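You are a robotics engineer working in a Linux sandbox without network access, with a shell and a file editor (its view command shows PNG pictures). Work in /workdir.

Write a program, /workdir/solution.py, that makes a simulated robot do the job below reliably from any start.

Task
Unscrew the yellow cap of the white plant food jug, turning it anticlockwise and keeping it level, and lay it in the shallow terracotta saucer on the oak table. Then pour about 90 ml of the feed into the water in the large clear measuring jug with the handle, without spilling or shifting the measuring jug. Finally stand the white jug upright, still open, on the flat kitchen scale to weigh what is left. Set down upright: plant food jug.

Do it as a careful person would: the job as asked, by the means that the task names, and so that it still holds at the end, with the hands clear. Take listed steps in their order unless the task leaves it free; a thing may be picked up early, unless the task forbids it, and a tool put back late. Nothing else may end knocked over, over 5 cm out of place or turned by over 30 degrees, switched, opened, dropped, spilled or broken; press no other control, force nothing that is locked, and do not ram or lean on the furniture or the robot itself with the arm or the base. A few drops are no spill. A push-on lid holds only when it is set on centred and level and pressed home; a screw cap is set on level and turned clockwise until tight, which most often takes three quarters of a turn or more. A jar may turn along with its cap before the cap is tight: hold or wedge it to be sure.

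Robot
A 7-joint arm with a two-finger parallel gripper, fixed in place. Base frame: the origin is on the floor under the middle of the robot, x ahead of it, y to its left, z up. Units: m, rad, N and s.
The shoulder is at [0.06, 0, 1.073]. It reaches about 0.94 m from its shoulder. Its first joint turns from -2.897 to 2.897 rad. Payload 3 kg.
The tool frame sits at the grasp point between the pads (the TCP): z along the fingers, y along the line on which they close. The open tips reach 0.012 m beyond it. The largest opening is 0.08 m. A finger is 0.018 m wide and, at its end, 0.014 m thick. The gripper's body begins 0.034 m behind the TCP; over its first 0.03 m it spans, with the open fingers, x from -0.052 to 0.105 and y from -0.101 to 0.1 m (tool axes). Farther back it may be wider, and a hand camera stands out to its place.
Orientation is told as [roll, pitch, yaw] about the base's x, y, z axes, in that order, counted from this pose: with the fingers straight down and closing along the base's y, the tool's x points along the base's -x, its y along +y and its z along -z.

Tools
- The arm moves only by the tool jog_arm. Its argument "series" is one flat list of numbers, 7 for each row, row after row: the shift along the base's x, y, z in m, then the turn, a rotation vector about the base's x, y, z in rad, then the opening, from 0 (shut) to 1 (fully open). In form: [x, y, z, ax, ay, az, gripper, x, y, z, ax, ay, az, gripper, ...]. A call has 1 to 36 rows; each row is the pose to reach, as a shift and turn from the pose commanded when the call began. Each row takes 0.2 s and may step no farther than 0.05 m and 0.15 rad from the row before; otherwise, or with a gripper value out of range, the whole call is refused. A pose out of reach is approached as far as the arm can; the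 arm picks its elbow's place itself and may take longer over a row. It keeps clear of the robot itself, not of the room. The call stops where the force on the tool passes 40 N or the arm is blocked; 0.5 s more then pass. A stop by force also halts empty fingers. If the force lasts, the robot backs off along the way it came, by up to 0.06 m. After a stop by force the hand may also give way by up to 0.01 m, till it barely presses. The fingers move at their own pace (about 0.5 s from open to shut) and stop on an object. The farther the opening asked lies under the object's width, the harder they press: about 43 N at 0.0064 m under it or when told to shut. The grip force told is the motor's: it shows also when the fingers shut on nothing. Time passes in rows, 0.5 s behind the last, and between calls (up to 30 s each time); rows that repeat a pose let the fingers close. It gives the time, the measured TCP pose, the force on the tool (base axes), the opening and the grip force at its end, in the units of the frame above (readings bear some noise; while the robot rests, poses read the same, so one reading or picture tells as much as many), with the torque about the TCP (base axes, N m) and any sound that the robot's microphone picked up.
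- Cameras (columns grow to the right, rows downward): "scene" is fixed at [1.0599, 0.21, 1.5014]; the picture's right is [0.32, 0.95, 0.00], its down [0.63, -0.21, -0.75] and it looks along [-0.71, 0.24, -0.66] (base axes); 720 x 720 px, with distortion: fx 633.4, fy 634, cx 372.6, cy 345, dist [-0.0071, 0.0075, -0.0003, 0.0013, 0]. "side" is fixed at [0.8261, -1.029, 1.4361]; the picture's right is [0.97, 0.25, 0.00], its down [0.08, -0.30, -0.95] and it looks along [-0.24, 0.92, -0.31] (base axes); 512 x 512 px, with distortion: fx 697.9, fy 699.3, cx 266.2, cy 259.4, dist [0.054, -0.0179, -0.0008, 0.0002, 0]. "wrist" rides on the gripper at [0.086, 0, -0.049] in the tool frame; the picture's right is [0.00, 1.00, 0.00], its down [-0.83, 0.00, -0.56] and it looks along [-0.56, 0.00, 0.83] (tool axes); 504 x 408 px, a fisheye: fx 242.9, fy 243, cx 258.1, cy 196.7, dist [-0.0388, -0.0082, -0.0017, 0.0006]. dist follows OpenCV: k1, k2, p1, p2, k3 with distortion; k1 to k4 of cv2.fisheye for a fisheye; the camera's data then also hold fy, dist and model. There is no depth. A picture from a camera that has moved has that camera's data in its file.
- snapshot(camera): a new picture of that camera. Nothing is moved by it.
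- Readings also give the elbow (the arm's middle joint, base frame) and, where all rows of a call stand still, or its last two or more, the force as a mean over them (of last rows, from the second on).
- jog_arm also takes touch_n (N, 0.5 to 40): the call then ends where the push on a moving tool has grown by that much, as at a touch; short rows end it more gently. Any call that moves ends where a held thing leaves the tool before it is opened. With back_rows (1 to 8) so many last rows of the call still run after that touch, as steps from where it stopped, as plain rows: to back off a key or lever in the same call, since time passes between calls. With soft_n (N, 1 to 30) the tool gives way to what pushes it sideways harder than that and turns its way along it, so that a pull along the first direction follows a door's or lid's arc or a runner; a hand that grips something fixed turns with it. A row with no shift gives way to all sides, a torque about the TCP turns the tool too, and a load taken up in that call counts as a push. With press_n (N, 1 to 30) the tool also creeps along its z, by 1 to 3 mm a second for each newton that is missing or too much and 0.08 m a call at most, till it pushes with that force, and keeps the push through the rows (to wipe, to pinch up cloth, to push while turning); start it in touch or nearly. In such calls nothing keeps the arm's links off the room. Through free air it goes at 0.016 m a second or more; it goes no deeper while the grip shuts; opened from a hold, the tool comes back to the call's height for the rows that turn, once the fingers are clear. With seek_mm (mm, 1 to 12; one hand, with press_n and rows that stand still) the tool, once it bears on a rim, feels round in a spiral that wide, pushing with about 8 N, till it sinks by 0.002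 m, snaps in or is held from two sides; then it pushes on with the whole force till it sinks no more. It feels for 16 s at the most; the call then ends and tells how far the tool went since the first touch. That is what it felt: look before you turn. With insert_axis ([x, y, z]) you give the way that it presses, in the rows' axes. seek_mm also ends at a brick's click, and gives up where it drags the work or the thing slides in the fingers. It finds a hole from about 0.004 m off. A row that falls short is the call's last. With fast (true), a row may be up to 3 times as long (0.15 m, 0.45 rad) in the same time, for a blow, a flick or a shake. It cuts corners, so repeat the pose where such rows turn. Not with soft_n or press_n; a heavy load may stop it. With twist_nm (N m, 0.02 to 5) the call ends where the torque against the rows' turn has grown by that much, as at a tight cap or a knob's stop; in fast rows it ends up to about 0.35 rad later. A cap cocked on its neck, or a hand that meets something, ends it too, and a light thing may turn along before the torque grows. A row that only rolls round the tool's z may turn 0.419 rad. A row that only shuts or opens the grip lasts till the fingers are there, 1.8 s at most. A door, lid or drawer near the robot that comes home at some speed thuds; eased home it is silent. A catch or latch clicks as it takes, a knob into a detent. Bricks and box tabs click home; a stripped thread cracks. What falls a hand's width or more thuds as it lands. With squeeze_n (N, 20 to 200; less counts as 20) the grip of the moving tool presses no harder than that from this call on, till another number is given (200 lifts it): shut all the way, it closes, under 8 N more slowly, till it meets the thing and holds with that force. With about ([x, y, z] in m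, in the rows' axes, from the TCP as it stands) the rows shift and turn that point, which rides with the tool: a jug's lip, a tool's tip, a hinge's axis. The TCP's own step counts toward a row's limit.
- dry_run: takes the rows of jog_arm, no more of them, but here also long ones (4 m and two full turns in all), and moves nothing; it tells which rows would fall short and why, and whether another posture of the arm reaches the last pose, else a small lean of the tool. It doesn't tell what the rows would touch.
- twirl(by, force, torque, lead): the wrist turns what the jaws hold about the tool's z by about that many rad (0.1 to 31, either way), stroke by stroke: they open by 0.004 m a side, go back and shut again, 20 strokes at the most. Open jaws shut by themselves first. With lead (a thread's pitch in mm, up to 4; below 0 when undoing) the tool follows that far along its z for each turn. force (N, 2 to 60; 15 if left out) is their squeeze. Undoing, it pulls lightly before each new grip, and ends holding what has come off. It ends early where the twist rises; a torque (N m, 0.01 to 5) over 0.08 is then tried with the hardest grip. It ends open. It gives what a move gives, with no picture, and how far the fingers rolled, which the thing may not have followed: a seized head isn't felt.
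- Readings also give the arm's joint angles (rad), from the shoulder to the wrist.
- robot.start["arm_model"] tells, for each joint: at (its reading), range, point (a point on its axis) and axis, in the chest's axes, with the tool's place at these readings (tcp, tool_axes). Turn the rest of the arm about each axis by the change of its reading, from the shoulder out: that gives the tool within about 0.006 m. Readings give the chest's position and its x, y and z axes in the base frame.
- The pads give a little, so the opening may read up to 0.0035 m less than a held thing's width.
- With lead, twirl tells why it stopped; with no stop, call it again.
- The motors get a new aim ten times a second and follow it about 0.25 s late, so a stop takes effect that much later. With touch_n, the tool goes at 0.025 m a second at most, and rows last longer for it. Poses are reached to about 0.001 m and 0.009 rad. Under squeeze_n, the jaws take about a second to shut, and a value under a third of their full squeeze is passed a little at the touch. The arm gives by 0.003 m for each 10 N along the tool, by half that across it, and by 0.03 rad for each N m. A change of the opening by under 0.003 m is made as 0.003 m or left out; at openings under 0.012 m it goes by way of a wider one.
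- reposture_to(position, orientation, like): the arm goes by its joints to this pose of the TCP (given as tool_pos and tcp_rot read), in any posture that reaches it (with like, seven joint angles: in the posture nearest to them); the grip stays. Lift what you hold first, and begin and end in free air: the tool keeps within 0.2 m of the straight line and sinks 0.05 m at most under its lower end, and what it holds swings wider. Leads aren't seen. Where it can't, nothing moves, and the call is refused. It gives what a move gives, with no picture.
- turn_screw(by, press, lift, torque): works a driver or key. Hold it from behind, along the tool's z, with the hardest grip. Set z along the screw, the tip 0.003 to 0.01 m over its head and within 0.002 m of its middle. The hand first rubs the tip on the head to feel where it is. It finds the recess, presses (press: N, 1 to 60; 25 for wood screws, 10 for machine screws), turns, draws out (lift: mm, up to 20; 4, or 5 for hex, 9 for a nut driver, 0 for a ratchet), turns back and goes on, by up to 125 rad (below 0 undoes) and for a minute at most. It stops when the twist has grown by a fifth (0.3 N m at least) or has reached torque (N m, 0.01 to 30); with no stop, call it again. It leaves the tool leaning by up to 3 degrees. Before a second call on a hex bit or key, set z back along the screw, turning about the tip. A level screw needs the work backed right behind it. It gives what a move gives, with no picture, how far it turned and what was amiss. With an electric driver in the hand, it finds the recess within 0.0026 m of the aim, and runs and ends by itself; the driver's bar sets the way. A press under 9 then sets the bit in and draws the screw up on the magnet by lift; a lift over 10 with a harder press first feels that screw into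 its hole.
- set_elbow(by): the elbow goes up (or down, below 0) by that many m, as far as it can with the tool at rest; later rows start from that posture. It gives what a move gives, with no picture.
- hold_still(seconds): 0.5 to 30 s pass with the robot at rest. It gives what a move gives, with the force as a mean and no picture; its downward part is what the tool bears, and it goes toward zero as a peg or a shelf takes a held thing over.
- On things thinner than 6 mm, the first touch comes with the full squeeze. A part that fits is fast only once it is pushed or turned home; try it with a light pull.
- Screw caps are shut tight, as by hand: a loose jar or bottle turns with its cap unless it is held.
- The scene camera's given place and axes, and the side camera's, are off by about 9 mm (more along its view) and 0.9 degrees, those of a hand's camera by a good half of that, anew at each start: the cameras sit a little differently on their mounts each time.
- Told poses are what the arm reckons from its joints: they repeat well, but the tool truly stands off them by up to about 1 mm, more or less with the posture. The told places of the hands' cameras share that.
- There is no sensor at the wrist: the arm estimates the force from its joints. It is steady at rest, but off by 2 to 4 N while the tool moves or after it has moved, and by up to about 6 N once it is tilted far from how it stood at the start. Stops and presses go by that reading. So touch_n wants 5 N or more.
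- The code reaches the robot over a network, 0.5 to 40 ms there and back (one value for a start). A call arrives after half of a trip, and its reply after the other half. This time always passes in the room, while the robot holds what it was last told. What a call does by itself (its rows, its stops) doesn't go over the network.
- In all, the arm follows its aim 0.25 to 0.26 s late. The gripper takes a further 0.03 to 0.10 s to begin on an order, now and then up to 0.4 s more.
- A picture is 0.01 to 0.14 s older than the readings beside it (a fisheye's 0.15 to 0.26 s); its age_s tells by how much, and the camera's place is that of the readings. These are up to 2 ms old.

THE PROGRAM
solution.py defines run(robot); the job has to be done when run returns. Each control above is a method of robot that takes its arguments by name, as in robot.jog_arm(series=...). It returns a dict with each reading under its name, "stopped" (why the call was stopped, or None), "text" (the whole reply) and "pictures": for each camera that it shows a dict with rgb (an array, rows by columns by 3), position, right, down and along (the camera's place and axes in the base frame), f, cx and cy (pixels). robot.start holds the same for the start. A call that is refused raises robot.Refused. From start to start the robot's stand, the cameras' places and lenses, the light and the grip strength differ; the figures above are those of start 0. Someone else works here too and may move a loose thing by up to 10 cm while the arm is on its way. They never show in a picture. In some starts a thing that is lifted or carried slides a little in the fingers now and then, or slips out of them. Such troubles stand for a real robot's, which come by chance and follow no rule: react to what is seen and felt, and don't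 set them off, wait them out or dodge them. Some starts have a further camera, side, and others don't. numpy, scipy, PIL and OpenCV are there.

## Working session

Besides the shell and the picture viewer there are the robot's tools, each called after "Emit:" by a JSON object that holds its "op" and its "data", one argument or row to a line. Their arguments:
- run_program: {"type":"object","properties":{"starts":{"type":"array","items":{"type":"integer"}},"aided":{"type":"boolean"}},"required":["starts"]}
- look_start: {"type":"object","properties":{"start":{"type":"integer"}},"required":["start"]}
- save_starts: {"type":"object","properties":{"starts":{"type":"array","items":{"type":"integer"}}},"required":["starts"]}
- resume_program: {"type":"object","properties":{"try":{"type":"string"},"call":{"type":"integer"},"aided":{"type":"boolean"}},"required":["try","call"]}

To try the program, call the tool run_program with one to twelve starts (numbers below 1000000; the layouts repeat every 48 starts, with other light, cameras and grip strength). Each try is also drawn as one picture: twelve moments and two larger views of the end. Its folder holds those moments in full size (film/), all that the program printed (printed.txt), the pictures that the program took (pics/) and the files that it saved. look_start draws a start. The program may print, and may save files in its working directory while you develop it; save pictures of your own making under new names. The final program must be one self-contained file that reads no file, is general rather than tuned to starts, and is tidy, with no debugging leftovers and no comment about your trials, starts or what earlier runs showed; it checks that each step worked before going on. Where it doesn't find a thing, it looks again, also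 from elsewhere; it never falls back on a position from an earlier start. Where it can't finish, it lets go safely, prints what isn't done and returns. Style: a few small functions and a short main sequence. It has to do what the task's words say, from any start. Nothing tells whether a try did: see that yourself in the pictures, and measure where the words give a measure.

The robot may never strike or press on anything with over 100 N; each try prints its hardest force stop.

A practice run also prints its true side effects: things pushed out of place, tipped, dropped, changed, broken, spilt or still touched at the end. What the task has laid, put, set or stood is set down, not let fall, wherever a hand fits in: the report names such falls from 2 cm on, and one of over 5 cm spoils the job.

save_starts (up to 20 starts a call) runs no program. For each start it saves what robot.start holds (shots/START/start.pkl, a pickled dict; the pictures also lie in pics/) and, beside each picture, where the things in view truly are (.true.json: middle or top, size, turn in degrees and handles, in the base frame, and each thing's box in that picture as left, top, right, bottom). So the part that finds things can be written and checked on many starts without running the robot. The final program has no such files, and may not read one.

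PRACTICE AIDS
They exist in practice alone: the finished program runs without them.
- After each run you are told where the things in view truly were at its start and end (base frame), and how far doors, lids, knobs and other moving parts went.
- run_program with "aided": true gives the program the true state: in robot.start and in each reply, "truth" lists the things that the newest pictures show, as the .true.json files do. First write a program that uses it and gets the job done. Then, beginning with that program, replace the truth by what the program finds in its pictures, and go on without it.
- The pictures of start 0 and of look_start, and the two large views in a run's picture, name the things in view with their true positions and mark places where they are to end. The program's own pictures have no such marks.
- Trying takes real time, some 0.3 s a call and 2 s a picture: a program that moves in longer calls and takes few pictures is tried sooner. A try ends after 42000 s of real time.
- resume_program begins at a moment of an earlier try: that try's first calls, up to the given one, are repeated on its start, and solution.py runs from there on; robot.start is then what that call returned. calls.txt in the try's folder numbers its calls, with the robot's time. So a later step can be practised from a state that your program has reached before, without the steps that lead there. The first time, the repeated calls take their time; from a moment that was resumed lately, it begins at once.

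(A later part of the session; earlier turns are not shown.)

Emit:
{"op": "run_program", "data": {
  "starts": [76,52,5,63]
}}

```text
start 76: the program ran to its end; ended at 88 s after 46 calls; force stops 3, the hardest at 44 N; side effects: plant food/cap is still touched; picture: runs/045_start76/film.png
truly, at the start (base frame, m): plant food jug middle [0.354, 0.495, 0.845], turned -45.0 degrees; measuring jug middle [0.129, 0.708, 0.792], turned 85.0 degrees; kitchen scale pan top [0.557, 0.345, 0.738], turned -45.0 degrees; lid middle [0.354, 0.496, 0.931], turned -45.0 degrees
truly, at the end (base frame, m): plant food jug middle [0.357, 0.503, 0.845], turned -27.0 degrees; measuring jug middle [0.129, 0.708, 0.792], turned 85.0 degrees; kitchen scale pan top [0.557, 0.345, 0.738], turned -45.0 degrees; lid middle [0.357, 0.503, 0.964], turned -82.0 degrees; right work glove middle [0.371, 0.511, 0.744], turned -38.0 degrees; left work glove middle [0.337, 0.484, 0.728], turned -45.0 degrees; wooden dibber middle [0.436, 0.602, 0.726], turned -45.0 degrees; plant saucer middle [0.488, 0.7, 0.734], turned -45.0 degrees; kitchen scale middle [0.544, 0.332, 0.729], turned -45.0 degrees; teaspoon middle [0.403, 0.771, 0.727], turned 40.0 degrees; leaf cutting middle [0.354, 0.798, 0.723], turned 52.0 degrees; leaf cutting middle [0.303, 0.798, 0.723], turned -28.0 degrees; kitchen scale tare button middle [0.523, 0.233, 0.739], slid to -0.0 (shut 0.0, open 0.002); leaf cutting middle [0.402, 0.828, 0.723], turned -98.0 degrees; leaf cutting middle [0.355, 0.849, 0.723], turned 152.0 degrees
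truly, parts that move: kitchen scale tare button slides from 0 (shut) to 2 (open) mm: -0 at the start, -0 to -0 on the way, -0 at the end
41.9 jog_arm {'press_n': 30} [0.3546, 0.4969, 0.9365] [-0.008, 0.005, -1.37] [-3.9, -4.9, 31.5] 
42.8 jog_arm {} [0.3547, 0.4978, 0.9367] [-0.01, 0.0, -1.37] [-1.1, -2.1, 2.2] stopped in row 2: the force on the tool passed its limit at 44 N (the readings are from after the stop); the c
45.7 jog_arm {'press_n': 1} [0.3547, 0.4974, 0.9366] [-0.013, 0.003, -1.37] [0.8, -1.6, 1.1] 
46.5 jog_arm {} [0.3547, 0.4974, 0.9366] [-0.013, 0.003, -1.37] [0.8, -1.8, 0.8] 
49.4 jog_arm {'press_n': 30} [0.3551, 0.4986, 0.9364] [-0.014, 0.007, -1.372] [-4.3, -2.8, 30.2] 
50.3 jog_arm {} [0.3558, 0.4992, 0.9366] [-0.019, 0.005, -1.372] [-2.1, -1.7, 3.7] stopped in row 1: the force on the tool passed its limit at 42 N (the readings are from after the stop); the c
53.2 jog_arm {'press_n': 1} [0.3556, 0.4995, 0.9366] [-0.018, 0.005, -1.372] [-0.5, -2.4, 1.8] 
53.9 jog_arm {} [0.3556, 0.4995, 0.9366] [-0.018, 0.005, -1.372] [-0.4, -2.3, 2.1] 
56.9 jog_arm {'press_n': 30} [0.3561, 0.5006, 0.9363] [-0.019, 0.009, -1.372] [-3.1, -4.0, 31.5] 
57.5 jog_arm {} [0.3562, 0.501, 0.9363] [-0.021, 0.009, -1.372] [-3.8, -4.5, 36.0] 
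59.0 jog_arm {} [0.3568, 0.5016, 0.9363] [-0.026, 0.003, -1.299] [-0.8, -1.8, 3.7] stopped in row 5: the force on the tool passed its limit at 42 N (the readings are from after the stop); the c
61.9 jog_arm {'press_n': 1} [0.3568, 0.5017, 0.9363] [-0.025, 0.003, -1.297] [0.7, -1.2, 2.2] 
63.0 jog_arm {} [0.3563, 0.5013, 0.9363] [-0.023, 0.009, -1.361] [-0.1, -1.6, 3.5] 
65.9 jog_arm {'press_n': 30} [0.3572, 0.5021, 0.9363] [-0.03, 0.01, -1.368] [-4.7, -5.3, 29.7] 
66.6 jog_arm {} [0.357, 0.502, 0.9362] [-0.03, 0.01, -1.368] [-6.5, -6.1, 35.0] 
73.3 jog_arm {} [0.3584, 0.5047, 0.9364] [-0.027, 0.009, -0.469] [-0.9, 1.4, 29.9] 
76.2 jog_arm {'press_n': 1} [0.3576, 0.5025, 0.9366] [-0.019, 0.007, -0.466] [2.5, 2.3, 1.9] 
77.0 jog_arm {} [0.3574, 0.5026, 0.9366] [-0.021, 0.005, -0.466] [3.1, 1.9, 0.2] 
84.7 jog_arm {} [0.3569, 0.5018, 0.9398] [-0.024, 0.005, -1.952] [0.9, 0.8, -0.4] 
85.8 jog_arm {} [0.3571, 0.5019, 0.9473] [-0.024, 0.005, -1.955] [0.6, 0.9, -2.2] 
87.5 jog_arm {} [0.3566, 0.5017, 0.9695] [-0.024, 0.005, -1.955] [1.0, -0.3, -0.6]

start 52: the program ran to its end; ended at 81 s after 40 calls; force stops 2, the hardest at 45 N; side effects: plant food/cap is still touched; picture: runs/045_start52/film.png
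truly, at the start (base frame, m): plant food jug middle [0.353, 0.495, 0.845], turned -45.0 degrees; measuring jug middle [0.128, 0.708, 0.792], turned 85.0 degrees; kitchen scale pan top [0.557, 0.345, 0.738], turned -45.0 degrees; lid middle [0.353, 0.496, 0.931], turned -45.0 degrees; right work glove middle [0.371, 0.511, 0.744], turned -38.0 degrees; left work glove middle [0.336, 0.485, 0.728], turned -45.0 degrees
truly, at the end (base frame, m): plant food jug middle [0.356, 0.503, 0.845], turned -23.0 degrees; measuring jug middle [0.128, 0.708, 0.792], turned 85.0 degrees; kitchen scale pan top [0.557, 0.345, 0.738], turned -45.0 degrees; lid middle [0.355, 0.502, 0.965], turned -80.0 degrees; right work glove middle [0.371, 0.511, 0.744], turned -38.0 degrees; left work glove middle [0.337, 0.485, 0.728], turned -45.0 degrees; wooden dibber middle [0.435, 0.602, 0.726], turned -45.0 degrees; plant saucer middle [0.488, 0.7, 0.734], turned -45.0 degrees; kitchen scale middle [0.544, 0.333, 0.729], turned -45.0 degrees; teaspoon middle [0.403, 0.771, 0.727], turned 40.0 degrees; leaf cutting middle [0.354, 0.798, 0.723], turned 52.0 degrees; leaf cutting middle [0.303, 0.798, 0.723], turned -28.0 degrees; kitchen scale tare button middle [0.522, 0.233, 0.739], slid to -0.0 (shut 0.0, open 0.002); leaf cutting middle [0.402, 0.828, 0.723], turned -98.0 degrees; leaf cutting middle [0.354, 0.849, 0.723], turned 152.0 degrees
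truly, parts that move: kitchen scale tare button slides from 0 (shut) to 2 (open) mm: -0 at the start, -0 to -0 on the way, -0 at the end
42.8 jog_arm {'press_n': 30} [0.3533, 0.4972, 0.9349] [-0.003, 0.009, -1.361] [-2.9, -2.0, 27.4] 
44.0 jog_arm {} [0.3534, 0.4984, 0.9347] [-0.003, 0.007, -1.361] [-0.8, 0.5, 3.3] stopped in row 2: the force on the tool passed its limit at 43 N (the readings are from after the stop); the c
47.0 jog_arm {'press_n': 1} [0.354, 0.4977, 0.935] [-0.003, 0.01, -1.361] [-0.1, -0.3, 2.2] 
47.8 jog_arm {} [0.354, 0.4977, 0.935] [-0.002, 0.01, -1.361] [0.1, -0.3, 2.1] 
50.7 jog_arm {'press_n': 30} [0.3544, 0.5001, 0.9347] [-0.002, 0.014, -1.361] [-3.9, -2.5, 30.0] 
51.9 jog_arm {} [0.3546, 0.5006, 0.9348] [-0.002, 0.016, -1.361] [1.4, -0.9, -0.5] stopped in row 1: the force on the tool passed its limit at 45 N (the readings are from after the stop); the c
54.8 jog_arm {'press_n': 1} [0.3544, 0.5007, 0.9346] [0.0, 0.017, -1.361] [1.0, -0.4, 0.1] 
55.6 jog_arm {} [0.3544, 0.5007, 0.9346] [0.0, 0.017, -1.361] [1.0, -0.4, 0.0] 
58.6 jog_arm {'press_n': 30} [0.3551, 0.5028, 0.9346] [-0.002, 0.019, -1.359] [-2.7, -2.1, 30.3] 
59.3 jog_arm {} [0.3552, 0.5026, 0.9346] [0.0, 0.023, -1.36] [-4.2, -2.1, 36.3] 
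66.0 jog_arm {} [0.3571, 0.5025, 0.9345] [-0.007, 0.029, -0.471] [0.7, -3.3, 32.7] 
69.0 jog_arm {'press_n': 1} [0.3558, 0.5007, 0.9346] [0.0, 0.021, -0.462] [4.7, 0.7, 0.8] 
69.8 jog_arm {} [0.3557, 0.5007, 0.9346] [-0.002, 0.019, -0.462] [3.9, 0.8, 0.9] 
77.6 jog_arm {} [0.3551, 0.5012, 0.9381] [-0.002, 0.019, -1.944] [2.4, 2.0, -0.4] 
78.7 jog_arm {} [0.355, 0.5008, 0.9461] [-0.002, 0.019, -1.944] [3.4, 0.5, -0.4] 
80.5 jog_arm {} [0.3551, 0.5011, 0.9679] [-0.002, 0.019, -1.944] [0.8, -0.8, -1.9]

start 5: the program ran to its end; ended at 80 s after 41 calls; force stops 2, the hardest at 42 N; side effects: plant food/cap is still touched; picture: runs/045_start5/film.png
truly, at the start (base frame, m): plant food jug middle [0.389, 0.531, 0.845], turned -45.0 degrees; measuring jug middle [0.164, 0.743, 0.792], turned 85.0 degrees; kitchen scale pan top [0.593, 0.38, 0.738], turned -45.0 degrees; lid middle [0.389, 0.531, 0.931], turned -45.0 degrees
truly, at the end (base frame, m): plant food jug middle [0.391, 0.538, 0.845], turned -24.0 degrees; measuring jug middle [0.164, 0.743, 0.792], turned 85.0 degrees; kitchen scale pan top [0.593, 0.38, 0.738], turned -45.0 degrees; lid middle [0.39, 0.536, 0.965], turned -80.0 degrees; right work glove middle [0.407, 0.546, 0.744], turned -38.0 degrees; left work glove middle [0.372, 0.52, 0.728], turned -45.0 degrees; wooden dibber middle [0.471, 0.638, 0.726], turned -45.0 degrees; plant saucer middle [0.523, 0.735, 0.734], turned -45.0 degrees; kitchen scale middle [0.58, 0.368, 0.729], turned -45.0 degrees; teaspoon middle [0.438, 0.806, 0.727], turned 40.0 degrees; leaf cutting middle [0.389, 0.833, 0.723], turned 52.0 degrees; leaf cutting middle [0.338, 0.834, 0.723], turned -28.0 degrees; kitchen scale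 tare button middle [0.558, 0.268, 0.739], slid to -0.0 (shut 0.0, open 0.002); leaf cutting middle [0.437, 0.863, 0.723], turned -98.0 degrees; leaf cutting middle [0.39, 0.885, 0.723], turned 152.0 degrees
truly, parts that move: kitchen scale tare button slides from 0 (shut) to 2 (open) mm: -0 at the start, -0 to -0 on the way, -0 at the end
42.5 jog_arm {'press_n': 30} [0.3894, 0.5318, 0.9364] [-0.002, 0.005, -1.382] [-0.9, -2.2, 29.1] 
43.5 jog_arm {} [0.3894, 0.5331, 0.9365] [-0.004, 0.002, -1.382] [2.4, -3.2, 3.0] stopped in row 2: the force on the tool passed its limit at 42 N (the readings are from after the stop); the c
46.4 jog_arm {'press_n': 1} [0.3898, 0.5326, 0.9365] [-0.001, 0.005, -1.382] [3.0, -3.0, 1.5] 
47.2 jog_arm {} [0.3898, 0.5326, 0.9365] [-0.001, 0.005, -1.382] [3.1, -2.9, 1.4] 
50.2 jog_arm {'press_n': 30} [0.3904, 0.5349, 0.9362] [-0.002, 0.009, -1.382] [-4.5, -2.4, 27.8] 
50.9 jog_arm {} [0.3905, 0.535, 0.9362] [-0.002, 0.01, -1.382] [-4.4, -2.5, 34.6] 
51.9 jog_arm {} [0.3906, 0.5362, 0.9365] [-0.004, 0.007, -1.37] [-0.8, -4.2, 3.0] stopped in row 3: the force on the tool passed its limit at 40 N (the readings are from after the stop); the c
54.8 jog_arm {'press_n': 1} [0.391, 0.5356, 0.9363] [-0.002, 0.011, -1.37] [-0.4, -2.0, 1.2] 
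55.6 jog_arm {} [0.391, 0.5355, 0.9363] [0.0, 0.012, -1.376] [-0.7, -1.3, 1.6] 
58.5 jog_arm {'press_n': 30} [0.3917, 0.5381, 0.9363] [-0.002, 0.014, -1.377] [-4.3, -3.8, 30.8] 
59.3 jog_arm {} [0.3918, 0.538, 0.9362] [0.0, 0.018, -1.377] [-4.9, -3.9, 35.5] 
66.0 jog_arm {} [0.3933, 0.5374, 0.9361] [-0.009, 0.019, -0.485] [0.1, -2.6, 34.5] 
69.0 jog_arm {'press_n': 1} [0.3929, 0.5356, 0.9364] [-0.003, 0.014, -0.484] [4.6, -0.4, 1.3] 
69.8 jog_arm {} [0.3927, 0.5356, 0.9364] [-0.005, 0.014, -0.484] [4.4, -1.2, -1.6] 
77.5 jog_arm {} [0.3919, 0.5363, 0.9393] [0.0, 0.01, -1.96] [3.2, 0.5, -1.2] 
78.6 jog_arm {} [0.392, 0.5361, 0.9473] [0.0, 0.01, -1.962] [3.0, 2.3, -1.8] 
80.4 jog_arm {} [0.3912, 0.5357, 0.9691] [0.0, 0.009, -1.964] [1.6, -1.0, -1.0]

start 63: the program ran to its end; ended at 64 s after 30 calls; force stops 0; side effects: plant food/cap is still touched; picture: runs/045_start63/film.png
truly, at the start (base frame, m): plant food jug middle [0.424, 0.566, 0.845], turned -45.0 degrees; measuring jug middle [0.199, 0.778, 0.792], turned 85.0 degrees; kitchen scale pan top [0.628, 0.416, 0.738], turned -45.0 degrees; lid middle [0.424, 0.566, 0.931], turned -45.0 degrees
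truly, at the end (base frame, m): plant food jug middle [0.426, 0.567, 0.845], turned -31.0 degrees; measuring jug middle [0.199, 0.778, 0.792], turned 85.0 degrees; kitchen scale pan top [0.628, 0.416, 0.738], turned -45.0 degrees; lid middle [0.425, 0.567, 0.964], turned -81.0 degrees; right work glove middle [0.442, 0.582, 0.744], turned -38.0 degrees; left work glove middle [0.407, 0.555, 0.728], turned -45.0 degrees; wooden dibber middle [0.506, 0.673, 0.726], turned -45.0 degrees; plant saucer middle [0.559, 0.771, 0.734], turned -45.0 degrees; kitchen scale middle [0.615, 0.403, 0.729], turned -45.0 degrees; teaspoon middle [0.474, 0.841, 0.727], turned 40.0 degrees; kitchen scale tare button middle [0.593, 0.303, 0.739], slid to -0.0 (shut 0.0, open 0.002); leaf cutting middle [0.425, 0.869, 0.723], turned 52.0 degrees; leaf cutting middle [0.374, 0.869, 0.723], turned -28.0 degrees; leaf cutting middle [0.473, 0.899, 0.723], turned -98.0 degrees; leaf cutting middle [0.425, 0.92, 0.723], turned 152.0 degrees
truly, parts that move: kitchen scale tare button slides from 0 (shut) to 2 (open) mm: -0 at the start, -0 to -0 on the way, -0 at the end
41.9 jog_arm {'press_n': 30} [0.4258, 0.5678, 0.9385] [0.007, 0.012, -1.398] [-4.6, -4.0, 29.5] 
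42.9 jog_arm {} [0.4256, 0.5686, 0.9386] [0.009, 0.014, -1.398] [-4.4, -4.1, 37.5] 
49.6 jog_arm {} [0.4282, 0.5672, 0.9383] [0.0, 0.011, -0.51] [-1.1, -2.6, 37.5] 
52.5 jog_arm {'press_n': 1} [0.4273, 0.566, 0.9385] [0.004, 0.005, -0.508] [2.3, -1.9, 2.4] 
53.3 jog_arm {} [0.4269, 0.566, 0.9386] [0.005, 0.003, -0.508] [2.1, -1.6, 0.1] 
61.0 jog_arm {} [0.4256, 0.5657, 0.9413] [0.0, 0.003, -1.99] [1.1, -1.3, 0.4] 
62.1 jog_arm {} [0.4252, 0.5657, 0.9493] [0.0, 0.002, -1.992] [0.1, -0.4, -0.9] 
63.9 jog_arm {} [0.4253, 0.5659, 0.9711] [0.0, 0.003, -1.992] [0.0, -1.7, -0.7]
```

```bash
cd /workdir; cp dev/main.py solution.py; diff dev/final_v043.py solution.py; python3 -m py_compile solution.py && echo ok; ls runs | sed 's/.*start//' | sort -n | uniq | tr '\n' ' '; echo; ls shots | sort -n | tr '\n' ' '
```

```text
508,509c508,513
<     """Press the jug down, so that it stays behind while the cap starts to turn."""
<     for extra in (0.0015, 0.002, 0.0025):
---
>     """Press the jug down, so that it stays behind while the cap starts to turn.
> 
>     The next go presses harder if the jug turned along, and less hard if the force stopped the arm.
>     """
>     extra = 0.0015
>     for _ in range(6):
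513,514c517,518
<         arm.shift(-extra * UP)
<         arm.shift(0 * UP, turn=0.9)
---
>         turned = arm.shift(-extra * UP) and arm.shift(0 * UP, turn=0.9)
>         extra += 0.0005 if turned else -0.001
ok
0 1 2 3 4 5 6 7 8 9 10 11 12 13 14 15 16 17 18 19 20 21 22 23 24 25 26 27 28 29 30 31 32 33 34 35 36 37 38 39 40 41 42 43 44 45 46 47 48 49 50 51 52 53 54 55 56 57 58 59 60 61 62 63 64 65 66 67 68 69 70 71 72 73 74 75 76 137 1006 5023 77778 912345 
0 1 2 3 4 5 6 7 8 9 10 11 12 13 14 15 16 17 18 19 20 21 22 23 24 25 26 27 28 29 30 31 32 33 34 35 36 37 38 39 40 41 42 43 44 45 46 47 48 49 50 51 52 53 54 55 56 57 58 59 
```

Emit:
{"op": "run_program", "data": {
  "starts": [1077,1078,1079,1080,1081,1082,1083,1084,1085,1086,1087,1088]
}}

```text
start 1077: the program ran to its end; ended at 359 s after 201 calls; force stops 0; side effects: none; picture: runs/046_start1077/film.png
truly, at the start (base frame, m): plant food jug middle [0.424, 0.566, 0.845], turned -45.0 degrees; measuring jug middle [0.199, 0.778, 0.792], turned 85.0 degrees; kitchen scale pan top [0.628, 0.416, 0.738], turned -45.0 degrees; lid middle [0.424, 0.566, 0.931], turned -45.0 degrees
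truly, at the end (base frame, m): plant food jug middle [0.63, 0.418, 0.831], turned -92.0 degrees; measuring jug middle [0.199, 0.778, 0.792], turned 85.0 degrees; kitchen scale pan top [0.628, 0.416, 0.738], turned -45.0 degrees; kitchen scale tare button middle [0.593, 0.304, 0.739], slid to -0.0 (shut 0.0, open 0.002); kitchen scale middle [0.615, 0.403, 0.729], turned -45.0 degrees; right work glove middle [0.441, 0.582, 0.744], turned -38.0 degrees
truly, parts that move: kitchen scale tare button slides from 0 (shut) to 2 (open) mm: -0 at the start, -0 to -0 on the way, -0 at the end
Feed in the measuring jug: 96 ml so far.
Done.

start 1078: the program ran to its end; ended at 364 s after 203 calls; force stops 0; side effects: none; picture: runs/046_start1078/film.png
truly, at the start (base frame, m): plant food jug middle [0.354, 0.495, 0.845], turned -45.0 degrees; measuring jug middle [0.129, 0.708, 0.792], turned 85.0 degrees; kitchen scale pan top [0.557, 0.345, 0.738], turned -45.0 degrees; lid middle [0.354, 0.496, 0.931], turned -45.0 degrees
truly, at the end (base frame, m): plant food jug middle [0.555, 0.344, 0.831], turned -94.0 degrees; measuring jug middle [0.129, 0.708, 0.792], turned 85.0 degrees; kitchen scale pan top [0.557, 0.345, 0.738], turned -45.0 degrees; kitchen scale tare button middle [0.523, 0.233, 0.739], slid to -0.0 (shut 0.0, open 0.002); kitchen scale middle [0.544, 0.332, 0.729], turned -45.0 degrees; right work glove middle [0.37, 0.511, 0.744], turned -38.0 degrees
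truly, parts that move: kitchen scale tare button slides from 0 (shut) to 2 (open) mm: -0 at the start, -0 to -0 on the way, -0 at the end; small spray bottle trigger turns from 0 (shut) to 20 (open) degrees: -0 at the start, -0 to -0 on the way, -0 at the end; propagator vent slides from 0 (shut) to 33 (open) mm: 0 at the start, 0 to 0 on the way, 0 at the end
Feed in the measuring jug: 89 ml so far.
Done.

start 1079: the program ran to its end; ended at 378 s after 218 calls; force stops 0; side effects: none; picture: runs/046_start1079/film.png
truly, at the start (base frame, m): plant food jug middle [0.389, 0.531, 0.845], turned -45.0 degrees; measuring jug middle [0.164, 0.743, 0.792], turned 85.0 degrees; kitchen scale pan top [0.592, 0.381, 0.738], turned -45.0 degrees; lid middle [0.389, 0.531, 0.931], turned -45.0 degrees
truly, at the end (base frame, m): plant food jug middle [0.592, 0.379, 0.831], turned -94.0 degrees; measuring jug middle [0.164, 0.743, 0.792], turned 85.0 degrees; kitchen scale pan top [0.592, 0.381, 0.738], turned -45.0 degrees; kitchen scale tare button middle [0.558, 0.268, 0.739], slid to -0.0 (shut 0.0, open 0.002); kitchen scale middle [0.58, 0.368, 0.729], turned -45.0 degrees; right work glove middle [0.405, 0.546, 0.744], turned -38.0 degrees
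truly, parts that move: kitchen scale tare button slides from 0 (shut) to 2 (open) mm: -0 at the start, -0 to -0 on the way, -0 at the end
Feed in the measuring jug: 85 ml so far.
Done.

start 1080: the program ran to its end; ended at 363 s after 202 calls; force stops 0; side effects: none; picture: runs/046_start1080/film.png
truly, at the start (base frame, m): plant food jug middle [0.46, 0.531, 0.845], turned -45.0 degrees; measuring jug middle [0.235, 0.743, 0.792], turned 85.0 degrees; kitchen scale pan top [0.663, 0.38, 0.738], turned -45.0 degrees; lid middle [0.46, 0.531, 0.931], turned -45.0 degrees; right work glove middle [0.477, 0.546, 0.744], turned -38.0 degrees; left work glove middle [0.443, 0.52, 0.728], turned -45.0 degrees
truly, at the end (base frame, m): plant food jug middle [0.665, 0.383, 0.831], turned -96.0 degrees; measuring jug middle [0.235, 0.743, 0.792], turned 85.0 degrees; kitchen scale pan top [0.663, 0.38, 0.738], turned -45.0 degrees; kitchen scale tare button middle [0.629, 0.268, 0.739], slid to -0.0 (shut 0.0, open 0.002); kitchen scale middle [0.651, 0.368, 0.729], turned -45.0 degrees; right work glove middle [0.477, 0.546, 0.744], turned -38.0 degrees
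truly, parts that move: kitchen scale tare button slides from 0 (shut) to 2 (open) mm: -0 at the start, -0 to -0 on the way, -0 at the end
Feed in the measuring jug: 73 ml so far.
Done.

start 1081: the program ran to its end; ended at 367 s after 203 calls; force stops 0; side effects: none; picture: runs/046_start1081/film.png
truly, at the start (base frame, m): plant food jug middle [0.424, 0.495, 0.845], turned -45.0 degrees; measuring jug middle [0.199, 0.708, 0.792], turned 85.0 degrees; kitchen scale pan top [0.628, 0.345, 0.738], turned -45.0 degrees; lid middle [0.424, 0.496, 0.931], turned -45.0 degrees
truly, at the end (base frame, m): plant food jug middle [0.63, 0.345, 0.831], turned -98.0 degrees; measuring jug middle [0.199, 0.708, 0.792], turned 85.0 degrees; kitchen scale pan top [0.628, 0.345, 0.738], turned -45.0 degrees; kitchen scale tare button middle [0.593, 0.233, 0.739], slid to -0.0 (shut 0.0, open 0.002); kitchen scale middle [0.615, 0.332, 0.729], turned -45.0 degrees; right work glove middle [0.441, 0.511, 0.744], turned -38.0 degrees
truly, parts that move: kitchen scale tare button slides from 0 (shut) to 2 (open) mm: -0 at the start, -0 to -0 on the way, -0 at the end; small spray bottle trigger turns from 0 (shut) to 20 (open) degrees: -0 at the start, -0 to -0 on the way, -0 at the end
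Feed in the measuring jug: 81 ml so far.
Done.

start 1082: the program ran to its end; ended at 363 s after 203 calls; force stops 0; side effects: none; picture: runs/046_start1082/film.png
truly, at the start (base frame, m): plant food jug middle [0.354, 0.566, 0.845], turned -45.0 degrees; measuring jug middle [0.129, 0.778, 0.792], turned 85.0 degrees; kitchen scale pan top [0.557, 0.416, 0.738], turned -45.0 degrees; lid middle [0.354, 0.566, 0.931], turned -45.0 degrees
truly, at the end (base frame, m): plant food jug middle [0.56, 0.418, 0.831], turned -89.0 degrees; measuring jug middle [0.129, 0.778, 0.792], turned 85.0 degrees; kitchen scale pan top [0.557, 0.416, 0.738], turned -45.0 degrees; kitchen scale tare button middle [0.523, 0.303, 0.739], slid to -0.0 (shut 0.0, open 0.002); kitchen scale middle [0.544, 0.403, 0.729], turned -45.0 degrees
truly, parts that move: kitchen scale tare button slides from 0 (shut) to 2 (open) mm: -0 at the start, -0 to -0 on the way, -0 at the end
Feed in the measuring jug: 81 ml so far.
Done.

start 1083: the program ran to its end; ended at 360 s after 197 calls; force stops 0; side effects: none; picture: runs/046_start1083/film.png
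truly, at the start (base frame, m): plant food jug middle [0.424, 0.566, 0.845], turned -45.0 degrees; measuring jug middle [0.199, 0.778, 0.792], turned 85.0 degrees; kitchen scale pan top [0.628, 0.416, 0.738], turned -45.0 degrees
truly, at the end (base frame, m): plant food jug middle [0.628, 0.417, 0.831], turned -92.0 degrees; measuring jug middle [0.199, 0.778, 0.792], turned 85.0 degrees; kitchen scale pan top [0.628, 0.416, 0.738], turned -45.0 degrees; kitchen scale tare button middle [0.593, 0.304, 0.739], slid to -0.0 (shut 0.0, open 0.002); kitchen scale middle [0.615, 0.403, 0.729], turned -45.0 degrees; right work glove middle [0.441, 0.582, 0.744], turned -38.0 degrees
truly, parts that move: kitchen scale tare button slides from 0 (shut) to 2 (open) mm: -0 at the start, -0 to -0 on the way, -0 at the end
Feed in the measuring jug: 81 ml so far.
Done.

start 1084: the program ran to its end; ended at 367 s after 203 calls; force stops 0; side effects: none; picture: runs/046_start1084/film.png
truly, at the start (base frame, m): plant food jug middle [0.353, 0.495, 0.845], turned -45.0 degrees; measuring jug middle [0.128, 0.708, 0.792], turned 85.0 degrees; kitchen scale pan top [0.557, 0.345, 0.738], turned -45.0 degrees; lid middle [0.353, 0.496, 0.931], turned -45.0 degrees
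truly, at the end (base frame, m): plant food jug middle [0.555, 0.347, 0.831], turned -94.0 degrees; measuring jug middle [0.128, 0.708, 0.792], turned 85.0 degrees; kitchen scale pan top [0.557, 0.345, 0.738], turned -45.0 degrees; kitchen scale tare button middle [0.522, 0.233, 0.739], slid to -0.0 (shut 0.0, open 0.002); kitchen scale middle [0.544, 0.333, 0.729], turned -45.0 degrees; right work glove middle [0.371, 0.511, 0.744], turned -38.0 degrees
truly, parts that move: kitchen scale tare button slides from 0 (shut) to 2 (open) mm: -0 at the start, -0 to -0 on the way, -0 at the end; small spray bottle trigger turns from 0 (shut) to 20 (open) degrees: -0 at the start, -0 to -0 on the way, -0 at the end; propagator vent slides from 0 (shut) to 33 (open) mm: 0 at the start, 0 to 0 on the way, 0 at the end
Feed in the measuring jug: 92 ml so far.
Done.

start 1085: the program ran to its end; ended at 362 s after 201 calls; force stops 0; side effects: none; picture: runs/046_start1085/film.png
truly, at the start (base frame, m): plant food jug middle [0.389, 0.531, 0.845], turned -45.0 degrees; measuring jug middle [0.164, 0.743, 0.792], turned 85.0 degrees; kitchen scale pan top [0.592, 0.381, 0.738], turned -45.0 degrees; lid middle [0.389, 0.531, 0.931], turned -45.0 degrees
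truly, at the end (base frame, m): plant food jug middle [0.591, 0.38, 0.831], turned -93.0 degrees; measuring jug middle [0.164, 0.743, 0.792], turned 85.0 degrees; kitchen scale pan top [0.592, 0.381, 0.738], turned -45.0 degrees; kitchen scale tare button middle [0.558, 0.268, 0.739], slid to -0.0 (shut 0.0, open 0.002); kitchen scale middle [0.58, 0.368, 0.729], turned -45.0 degrees; right work glove middle [0.406, 0.547, 0.744], turned -38.0 degrees
truly, parts that move: kitchen scale tare button slides from 0 (shut) to 2 (open) mm: -0 at the start, -0 to -0 on the way, -0 at the end; small spray bottle trigger turns from 0 (shut) to 20 (open) degrees: -0 at the start, -0 to -0 on the way, -0 at the end
Feed in the measuring jug: 89 ml so far.
Done.

start 1086: the program ran to its end; ended at 362 s after 198 calls; force stops 0; side effects: none; picture: runs/046_start1086/film.png
truly, at the start (base frame, m): plant food jug middle [0.424, 0.495, 0.845], turned -45.0 degrees; measuring jug middle [0.199, 0.708, 0.792], turned 85.0 degrees; kitchen scale pan top [0.628, 0.345, 0.738], turned -45.0 degrees
truly, at the end (base frame, m): plant food jug middle [0.63, 0.344, 0.831], turned -98.0 degrees; measuring jug middle [0.199, 0.708, 0.792], turned 85.0 degrees; kitchen scale pan top [0.628, 0.345, 0.738], turned -45.0 degrees; kitchen scale tare button middle [0.593, 0.233, 0.739], slid to -0.0 (shut 0.0, open 0.002); kitchen scale middle [0.615, 0.333, 0.729], turned -45.0 degrees; right work glove middle [0.44, 0.511, 0.744], turned -36.0 degrees
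truly, parts that move: kitchen scale tare button slides from 0 (shut) to 2 (open) mm: -0 at the start, -0 to -0 on the way, -0 at the end; small spray bottle trigger turns from 0 (shut) to 20 (open) degrees: -0 at the start, -0 to -0 on the way, -0 at the end
Feed in the measuring jug: 77 ml so far.
Done.

start 1087: the program ran to its end; ended at 369 s after 202 calls; force stops 0; side effects: none; picture: runs/046_start1087/film.png
truly, at the start (base frame, m): plant food jug middle [0.353, 0.566, 0.845], turned -45.0 degrees; measuring jug middle [0.128, 0.778, 0.792], turned 85.0 degrees; kitchen scale pan top [0.557, 0.416, 0.738], turned -45.0 degrees; lid middle [0.353, 0.566, 0.931], turned -45.0 degrees
truly, at the end (base frame, m): plant food jug middle [0.559, 0.417, 0.831], turned -89.0 degrees; measuring jug middle [0.128, 0.778, 0.792], turned 85.0 degrees; kitchen scale pan top [0.557, 0.416, 0.738], turned -45.0 degrees; kitchen scale tare button middle [0.522, 0.304, 0.739], slid to -0.0 (shut 0.0, open 0.002); kitchen scale middle [0.544, 0.403, 0.729], turned -45.0 degrees
truly, parts that move: kitchen scale tare button slides from 0 (shut) to 2 (open) mm: -0 at the start, -0 to -0 on the way, -0 at the end
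Feed in the measuring jug: 73 ml so far.
Done.

start 1088: the program ran to its end; ended at 364 s after 201 calls; force stops 0; side effects: none; picture: runs/046_start1088/film.png
truly, at the start (base frame, m): plant food jug middle [0.424, 0.566, 0.845], turned -45.0 degrees; measuring jug middle [0.199, 0.778, 0.792], turned 85.0 degrees; kitchen scale pan top [0.628, 0.416, 0.738], turned -45.0 degrees; lid middle [0.424, 0.566, 0.931], turned -45.0 degrees
truly, at the end (base frame, m): plant food jug middle [0.626, 0.414, 0.831], turned -92.0 degrees; measuring jug middle [0.199, 0.778, 0.792], turned 85.0 degrees; kitchen scale pan top [0.628, 0.416, 0.738], turned -45.0 degrees; kitchen scale tare button middle [0.593, 0.303, 0.739], slid to -0.0 (shut 0.0, open 0.002); kitchen scale middle [0.615, 0.403, 0.729], turned -45.0 degrees
truly, parts that move: kitchen scale tare button slides from 0 (shut) to 2 (open) mm: -0 at the start, -0 to -0 on the way, -0 at the end
Feed in the measuring jug: 85 ml so far.
Done.
```

```bash
cd /workdir; cat dev/disp.py; python3 - <<'EOF'
from PIL import Image, ImageDraw
import glob
ds = sorted(glob.glob('runs/046_start*'))
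print(Image.open(ds[0]+'/film.png').size, Image.open(sorted(glob.glob(ds[0]+'/film/*'))[-1]).size)
def sheet(get, name, size, cols=4):
    o = Image.new('RGB', (size[0]*cols, size[1]*(12//cols)))
    for i, d in enumerate(ds):
        m = get(d).convert('RGB').resize(size, Image.LANCZOS); ImageDraw.Draw(m).text((4,4), d[-4:], fill=(0,255,255))
        o.paste(m, (i%cols*size[0], i//cols*size[1]))
    o.save(name)
sheet(lambda d: Image.open(sorted(glob.glob(d+'/film/*'))[-1]), 'dev/end046.png', (480,480))
sheet(lambda d: Image.open(sorted(glob.glob(d+'/pics/*wrist.png'))[-1]), 'dev/wr046.png', (504,408))
EOF
for s in 1079 1084; do echo $s; awk '{printf "%s%s@%s ", $1, ($4=="snapshot"?"S":""), $2}' runs/046_start$s/calls.txt; echo; done; ls runs/046_start1079/pics/*.png | xargs -n1 basename | tr '\n' ' '
```

```text
import sys,pickle,cv2,numpy as np; from mont import mont
from main import *
ims=[]
for run in sys.argv[1:]:
    L=pickle.load(open(f'runs/{run}/log.pkl','rb')); W=[e for e in L if e['cam']=='wrist' and 'stand_on_scale' in e['stack']]
    if not W: continue
    im=np.asarray(W[-1]['pic']['rgb'])[:,:,::-1].copy()
    im=cv2.resize(im[130:290,165:335],None,fx=2.3,fy=2.3,interpolation=cv2.INTER_CUBIC); cv2.putText(im,run,(5,16),0,0.5,(0,255,255),1); ims.append(im)
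cv2.imwrite('view/m.png',mont(ims,5))
(1280, 1000) (640, 400)
1079
1@8.0 2@10.3 3S@10.3 4@12.3 5S@12.3 6@15.7 7S@15.7 8@17.3 9S@17.3 10@18.6 11S@18.6 12@21.0 13S@21.0 14@25.1 15S@25.1 16@29.9 17S@29.9 18@34.0 19S@34.0 20@38.7 21S@38.7 22@40.2 23@42.7 24@44.2 25@47.2 26@47.9 27@54.6 28@57.5 29S@57.5 30@58.3 31@66.0 32@67.2 33@68.9 34@72.2 35@75.1 36S@75.1 37@75.9 38@76.6 39@77.3 40@78.0 41@78.7 42@79.5 43@80.2 44@80.9 45@82.2 46@84.3 47@86.0 48S@86.0 49@86.8 50@87.5 51@88.2 52@88.9 53@89.6 54@90.3 55@91.1 56@91.8 57@92.5 58@93.2 59@94.0 60@95.9 61@97.6 62@98.9 63S@98.9 64@100.1 65@103.0 66@105.9 67S@106.0 68@107.3 69S@107.3 70@109.8 71S@109.8 72@114.8 73S@114.8 74@119.1 75S@119.1 76@120.5 77S@120.5 78@126.1 79S@126.1 80@130.9 81S@130.9 82@136.6 83S@136.6 84@139.7 85S@139.8 86@142.1 87@144.1 88@146.2 89@148.1 90@150.6 91@152.3 92@158.7 93@160.8 94@161.5 95@162.2 96@163.0 97@163.7 98@164.4 99@165.9 100@167.9 101@169.4 102@170.5 103@171.9 104@175.2 105@183.0 106@188.1 107S@188.1 108@189.5 109S@189.5 110@192.8 111@195.3 112@197.7 113@200.6 114@202.7 115@206.2 116S@206.2 117@209.6 118@211.1 119S@211.1 120@211.8 121@212.6 122@213.3 123@214.0 124@214.7 125@215.5 126@216.2 127@216.9 128@217.6 129@218.3 130@219.1 131@219.8 132@220.5 133@221.2 134@221.9 135@223.3 136@225.2 137@226.9 138S@226.9 139@228.9 140@231.4 141S@231.4 142@235.1 143S@235.1 144@236.7 145S@236.7 146@241.4 147S@241.4 148@243.6 149S@243.6 150S@243.9 151@250.5 152S@250.5 153@251.9 154S@251.9 155@257.5 156S@257.5 157@262.2 158S@262.2 159@268.0 160S@268.0 161@272.3 162S@272.3 163@274.7 164@276.6 165@278.8 166@280.7 167@283.2 168@284.9 169@287.5 170@295.2 171@298.3 172@300.4 173S@300.4 174@301.8 175@303.7 176@306.1 177@308.4 178@310.1 179S@310.1 180@311.9 181@314.2 182@316.5 183@318.9 184@321.2 185@323.5 186@325.8 187@328.1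 188@329.4 189@331.8 190@334.1 191@336.4 192@338.7 193@341.0 194@343.4 195@345.7 196@348.0 197@350.3 198@352.6 199@353.9 200S@354.0 201@356.3 202@358.6 203@360.4 204@362.3 205@363.0 206@363.7 207@364.4 208@365.1 209@365.9 210@367.4 211@368.5 212@370.0 213@371.1 214@372.5 215@374.8 216@376.3 217@377.8 218S@377.8 
1084
1@7.9 2@10.2 3S@10.2 4@12.6 5S@12.7 6@16.0 7S@16.1 8@17.6 9S@17.6 10@19.0 11S@19.0 12@21.3 13S@21.4 14@25.5 15S@25.5 16@30.2 17S@30.3 18@34.4 19S@34.4 20@39.6 21S@39.7 22@41.0 23@43.5 24@45.0 25@48.0 26@48.7 27@55.4 28@58.3 29S@58.4 30@59.1 31@66.9 32@68.0 33@69.7 34@73.0 35@76.0 36S@76.0 37@76.7 38@77.5 39@78.2 40@78.9 41@79.6 42@80.3 43@81.1 44@82.4 45@84.3 46@86.0 47S@86.1 48@87.2 49@90.1 50@93.0 51S@93.1 52@94.4 53S@94.5 54@97.4 55S@97.4 56@102.3 57S@102.4 58@106.7 59S@106.8 60@108.1 61S@108.2 62@113.8 63S@113.8 64@118.5 65S@118.5 66@124.3 67S@124.3 68@127.5 69S@127.5 70@129.9 71@131.8 72@134.0 73@135.9 74@138.4 75@140.1 76@146.4 77@148.6 78@149.3 79@150.0 80@150.7 81@151.5 82@152.3 83@153.8 84@155.4 85@156.9 86@158.0 87@159.3 88@162.7 89@170.4 90@175.5 91S@175.6 92@176.9 93S@176.9 94@180.3 95@182.8 96@185.1 97@188.0 98@190.2 99@193.9 100S@193.9 101@196.8 102@198.3 103S@198.3 104@199.1 105@199.8 106@200.5 107@201.2 108@201.9 109@202.7 110@203.4 111@204.1 112@204.8 113@205.6 114@206.3 115@207.0 116@207.7 117@208.5 118@209.2 119@209.9 120@211.2 121@213.2 122@214.9 123S@214.9 124@216.9 125@219.4 126S@219.4 127@223.4 128S@223.4 129@225.0 130S@225.0 131@229.9 132S@229.9 133@232.1 134S@232.1 135S@232.4 136@238.7 137S@238.7 138@240.1 139S@240.1 140@245.7 141S@245.8 142@250.5 143S@250.5 144@256.2 145S@256.3 146@260.7 147S@260.8 148@263.2 149@265.1 150@267.2 151@269.1 152@271.7 153@273.4 154@275.9 155@283.6 156@286.6 157@288.7 158S@288.7 159@290.1 160@292.0 161@294.3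 162@296.7 163@298.4 164S@298.4 165@300.3 166@302.6 167@304.9 168@307.3 169@309.6 170@311.9 171@314.2 172@316.6 173@317.9 174@320.2 175@322.5 176@324.8 177@327.2 178@329.5 179@331.8 180@334.1 181@336.4 182@338.8 183@341.1 184@342.2 185S@342.2 186@344.6 187@346.9 188@348.8 189@350.7 190@351.5 191@352.2 192@352.9 193@353.6 194@354.4 195@355.9 196@357.4 197@358.9 198@360.0 199@361.4 200@363.7 201@365.2 202@366.7 203S@366.7 
000_scene.png 000_side.png 000_wrist.png 004_wrist.png 006_wrist.png 009_wrist.png 011_wrist.png 013_wrist.png 016_wrist.png 018_wrist.png 021_wrist.png 023_wrist.png 026_wrist.png 036_wrist.png 045_wrist.png 059_wrist.png 076_wrist.png 081_wrist.png 083_wrist.png 086_wrist.png 088_wrist.png 091_wrist.png 093_wrist.png 096_wrist.png 098_wrist.png 101_wrist.png 103_wrist.png 130_wrist.png 132_wrist.png 141_wrist.png 144_wrist.png 164_wrist.png 168_wrist.png 170_wrist.png 172_wrist.png 174_wrist.png 177_wrist.png 178_scene.png 180_wrist.png 182_wrist.png 185_wrist.png 187_wrist.png 189_wrist.png 192_wrist.png 204_scene.png 210_scene.png 233_scene.png 252_wrist.png 
```

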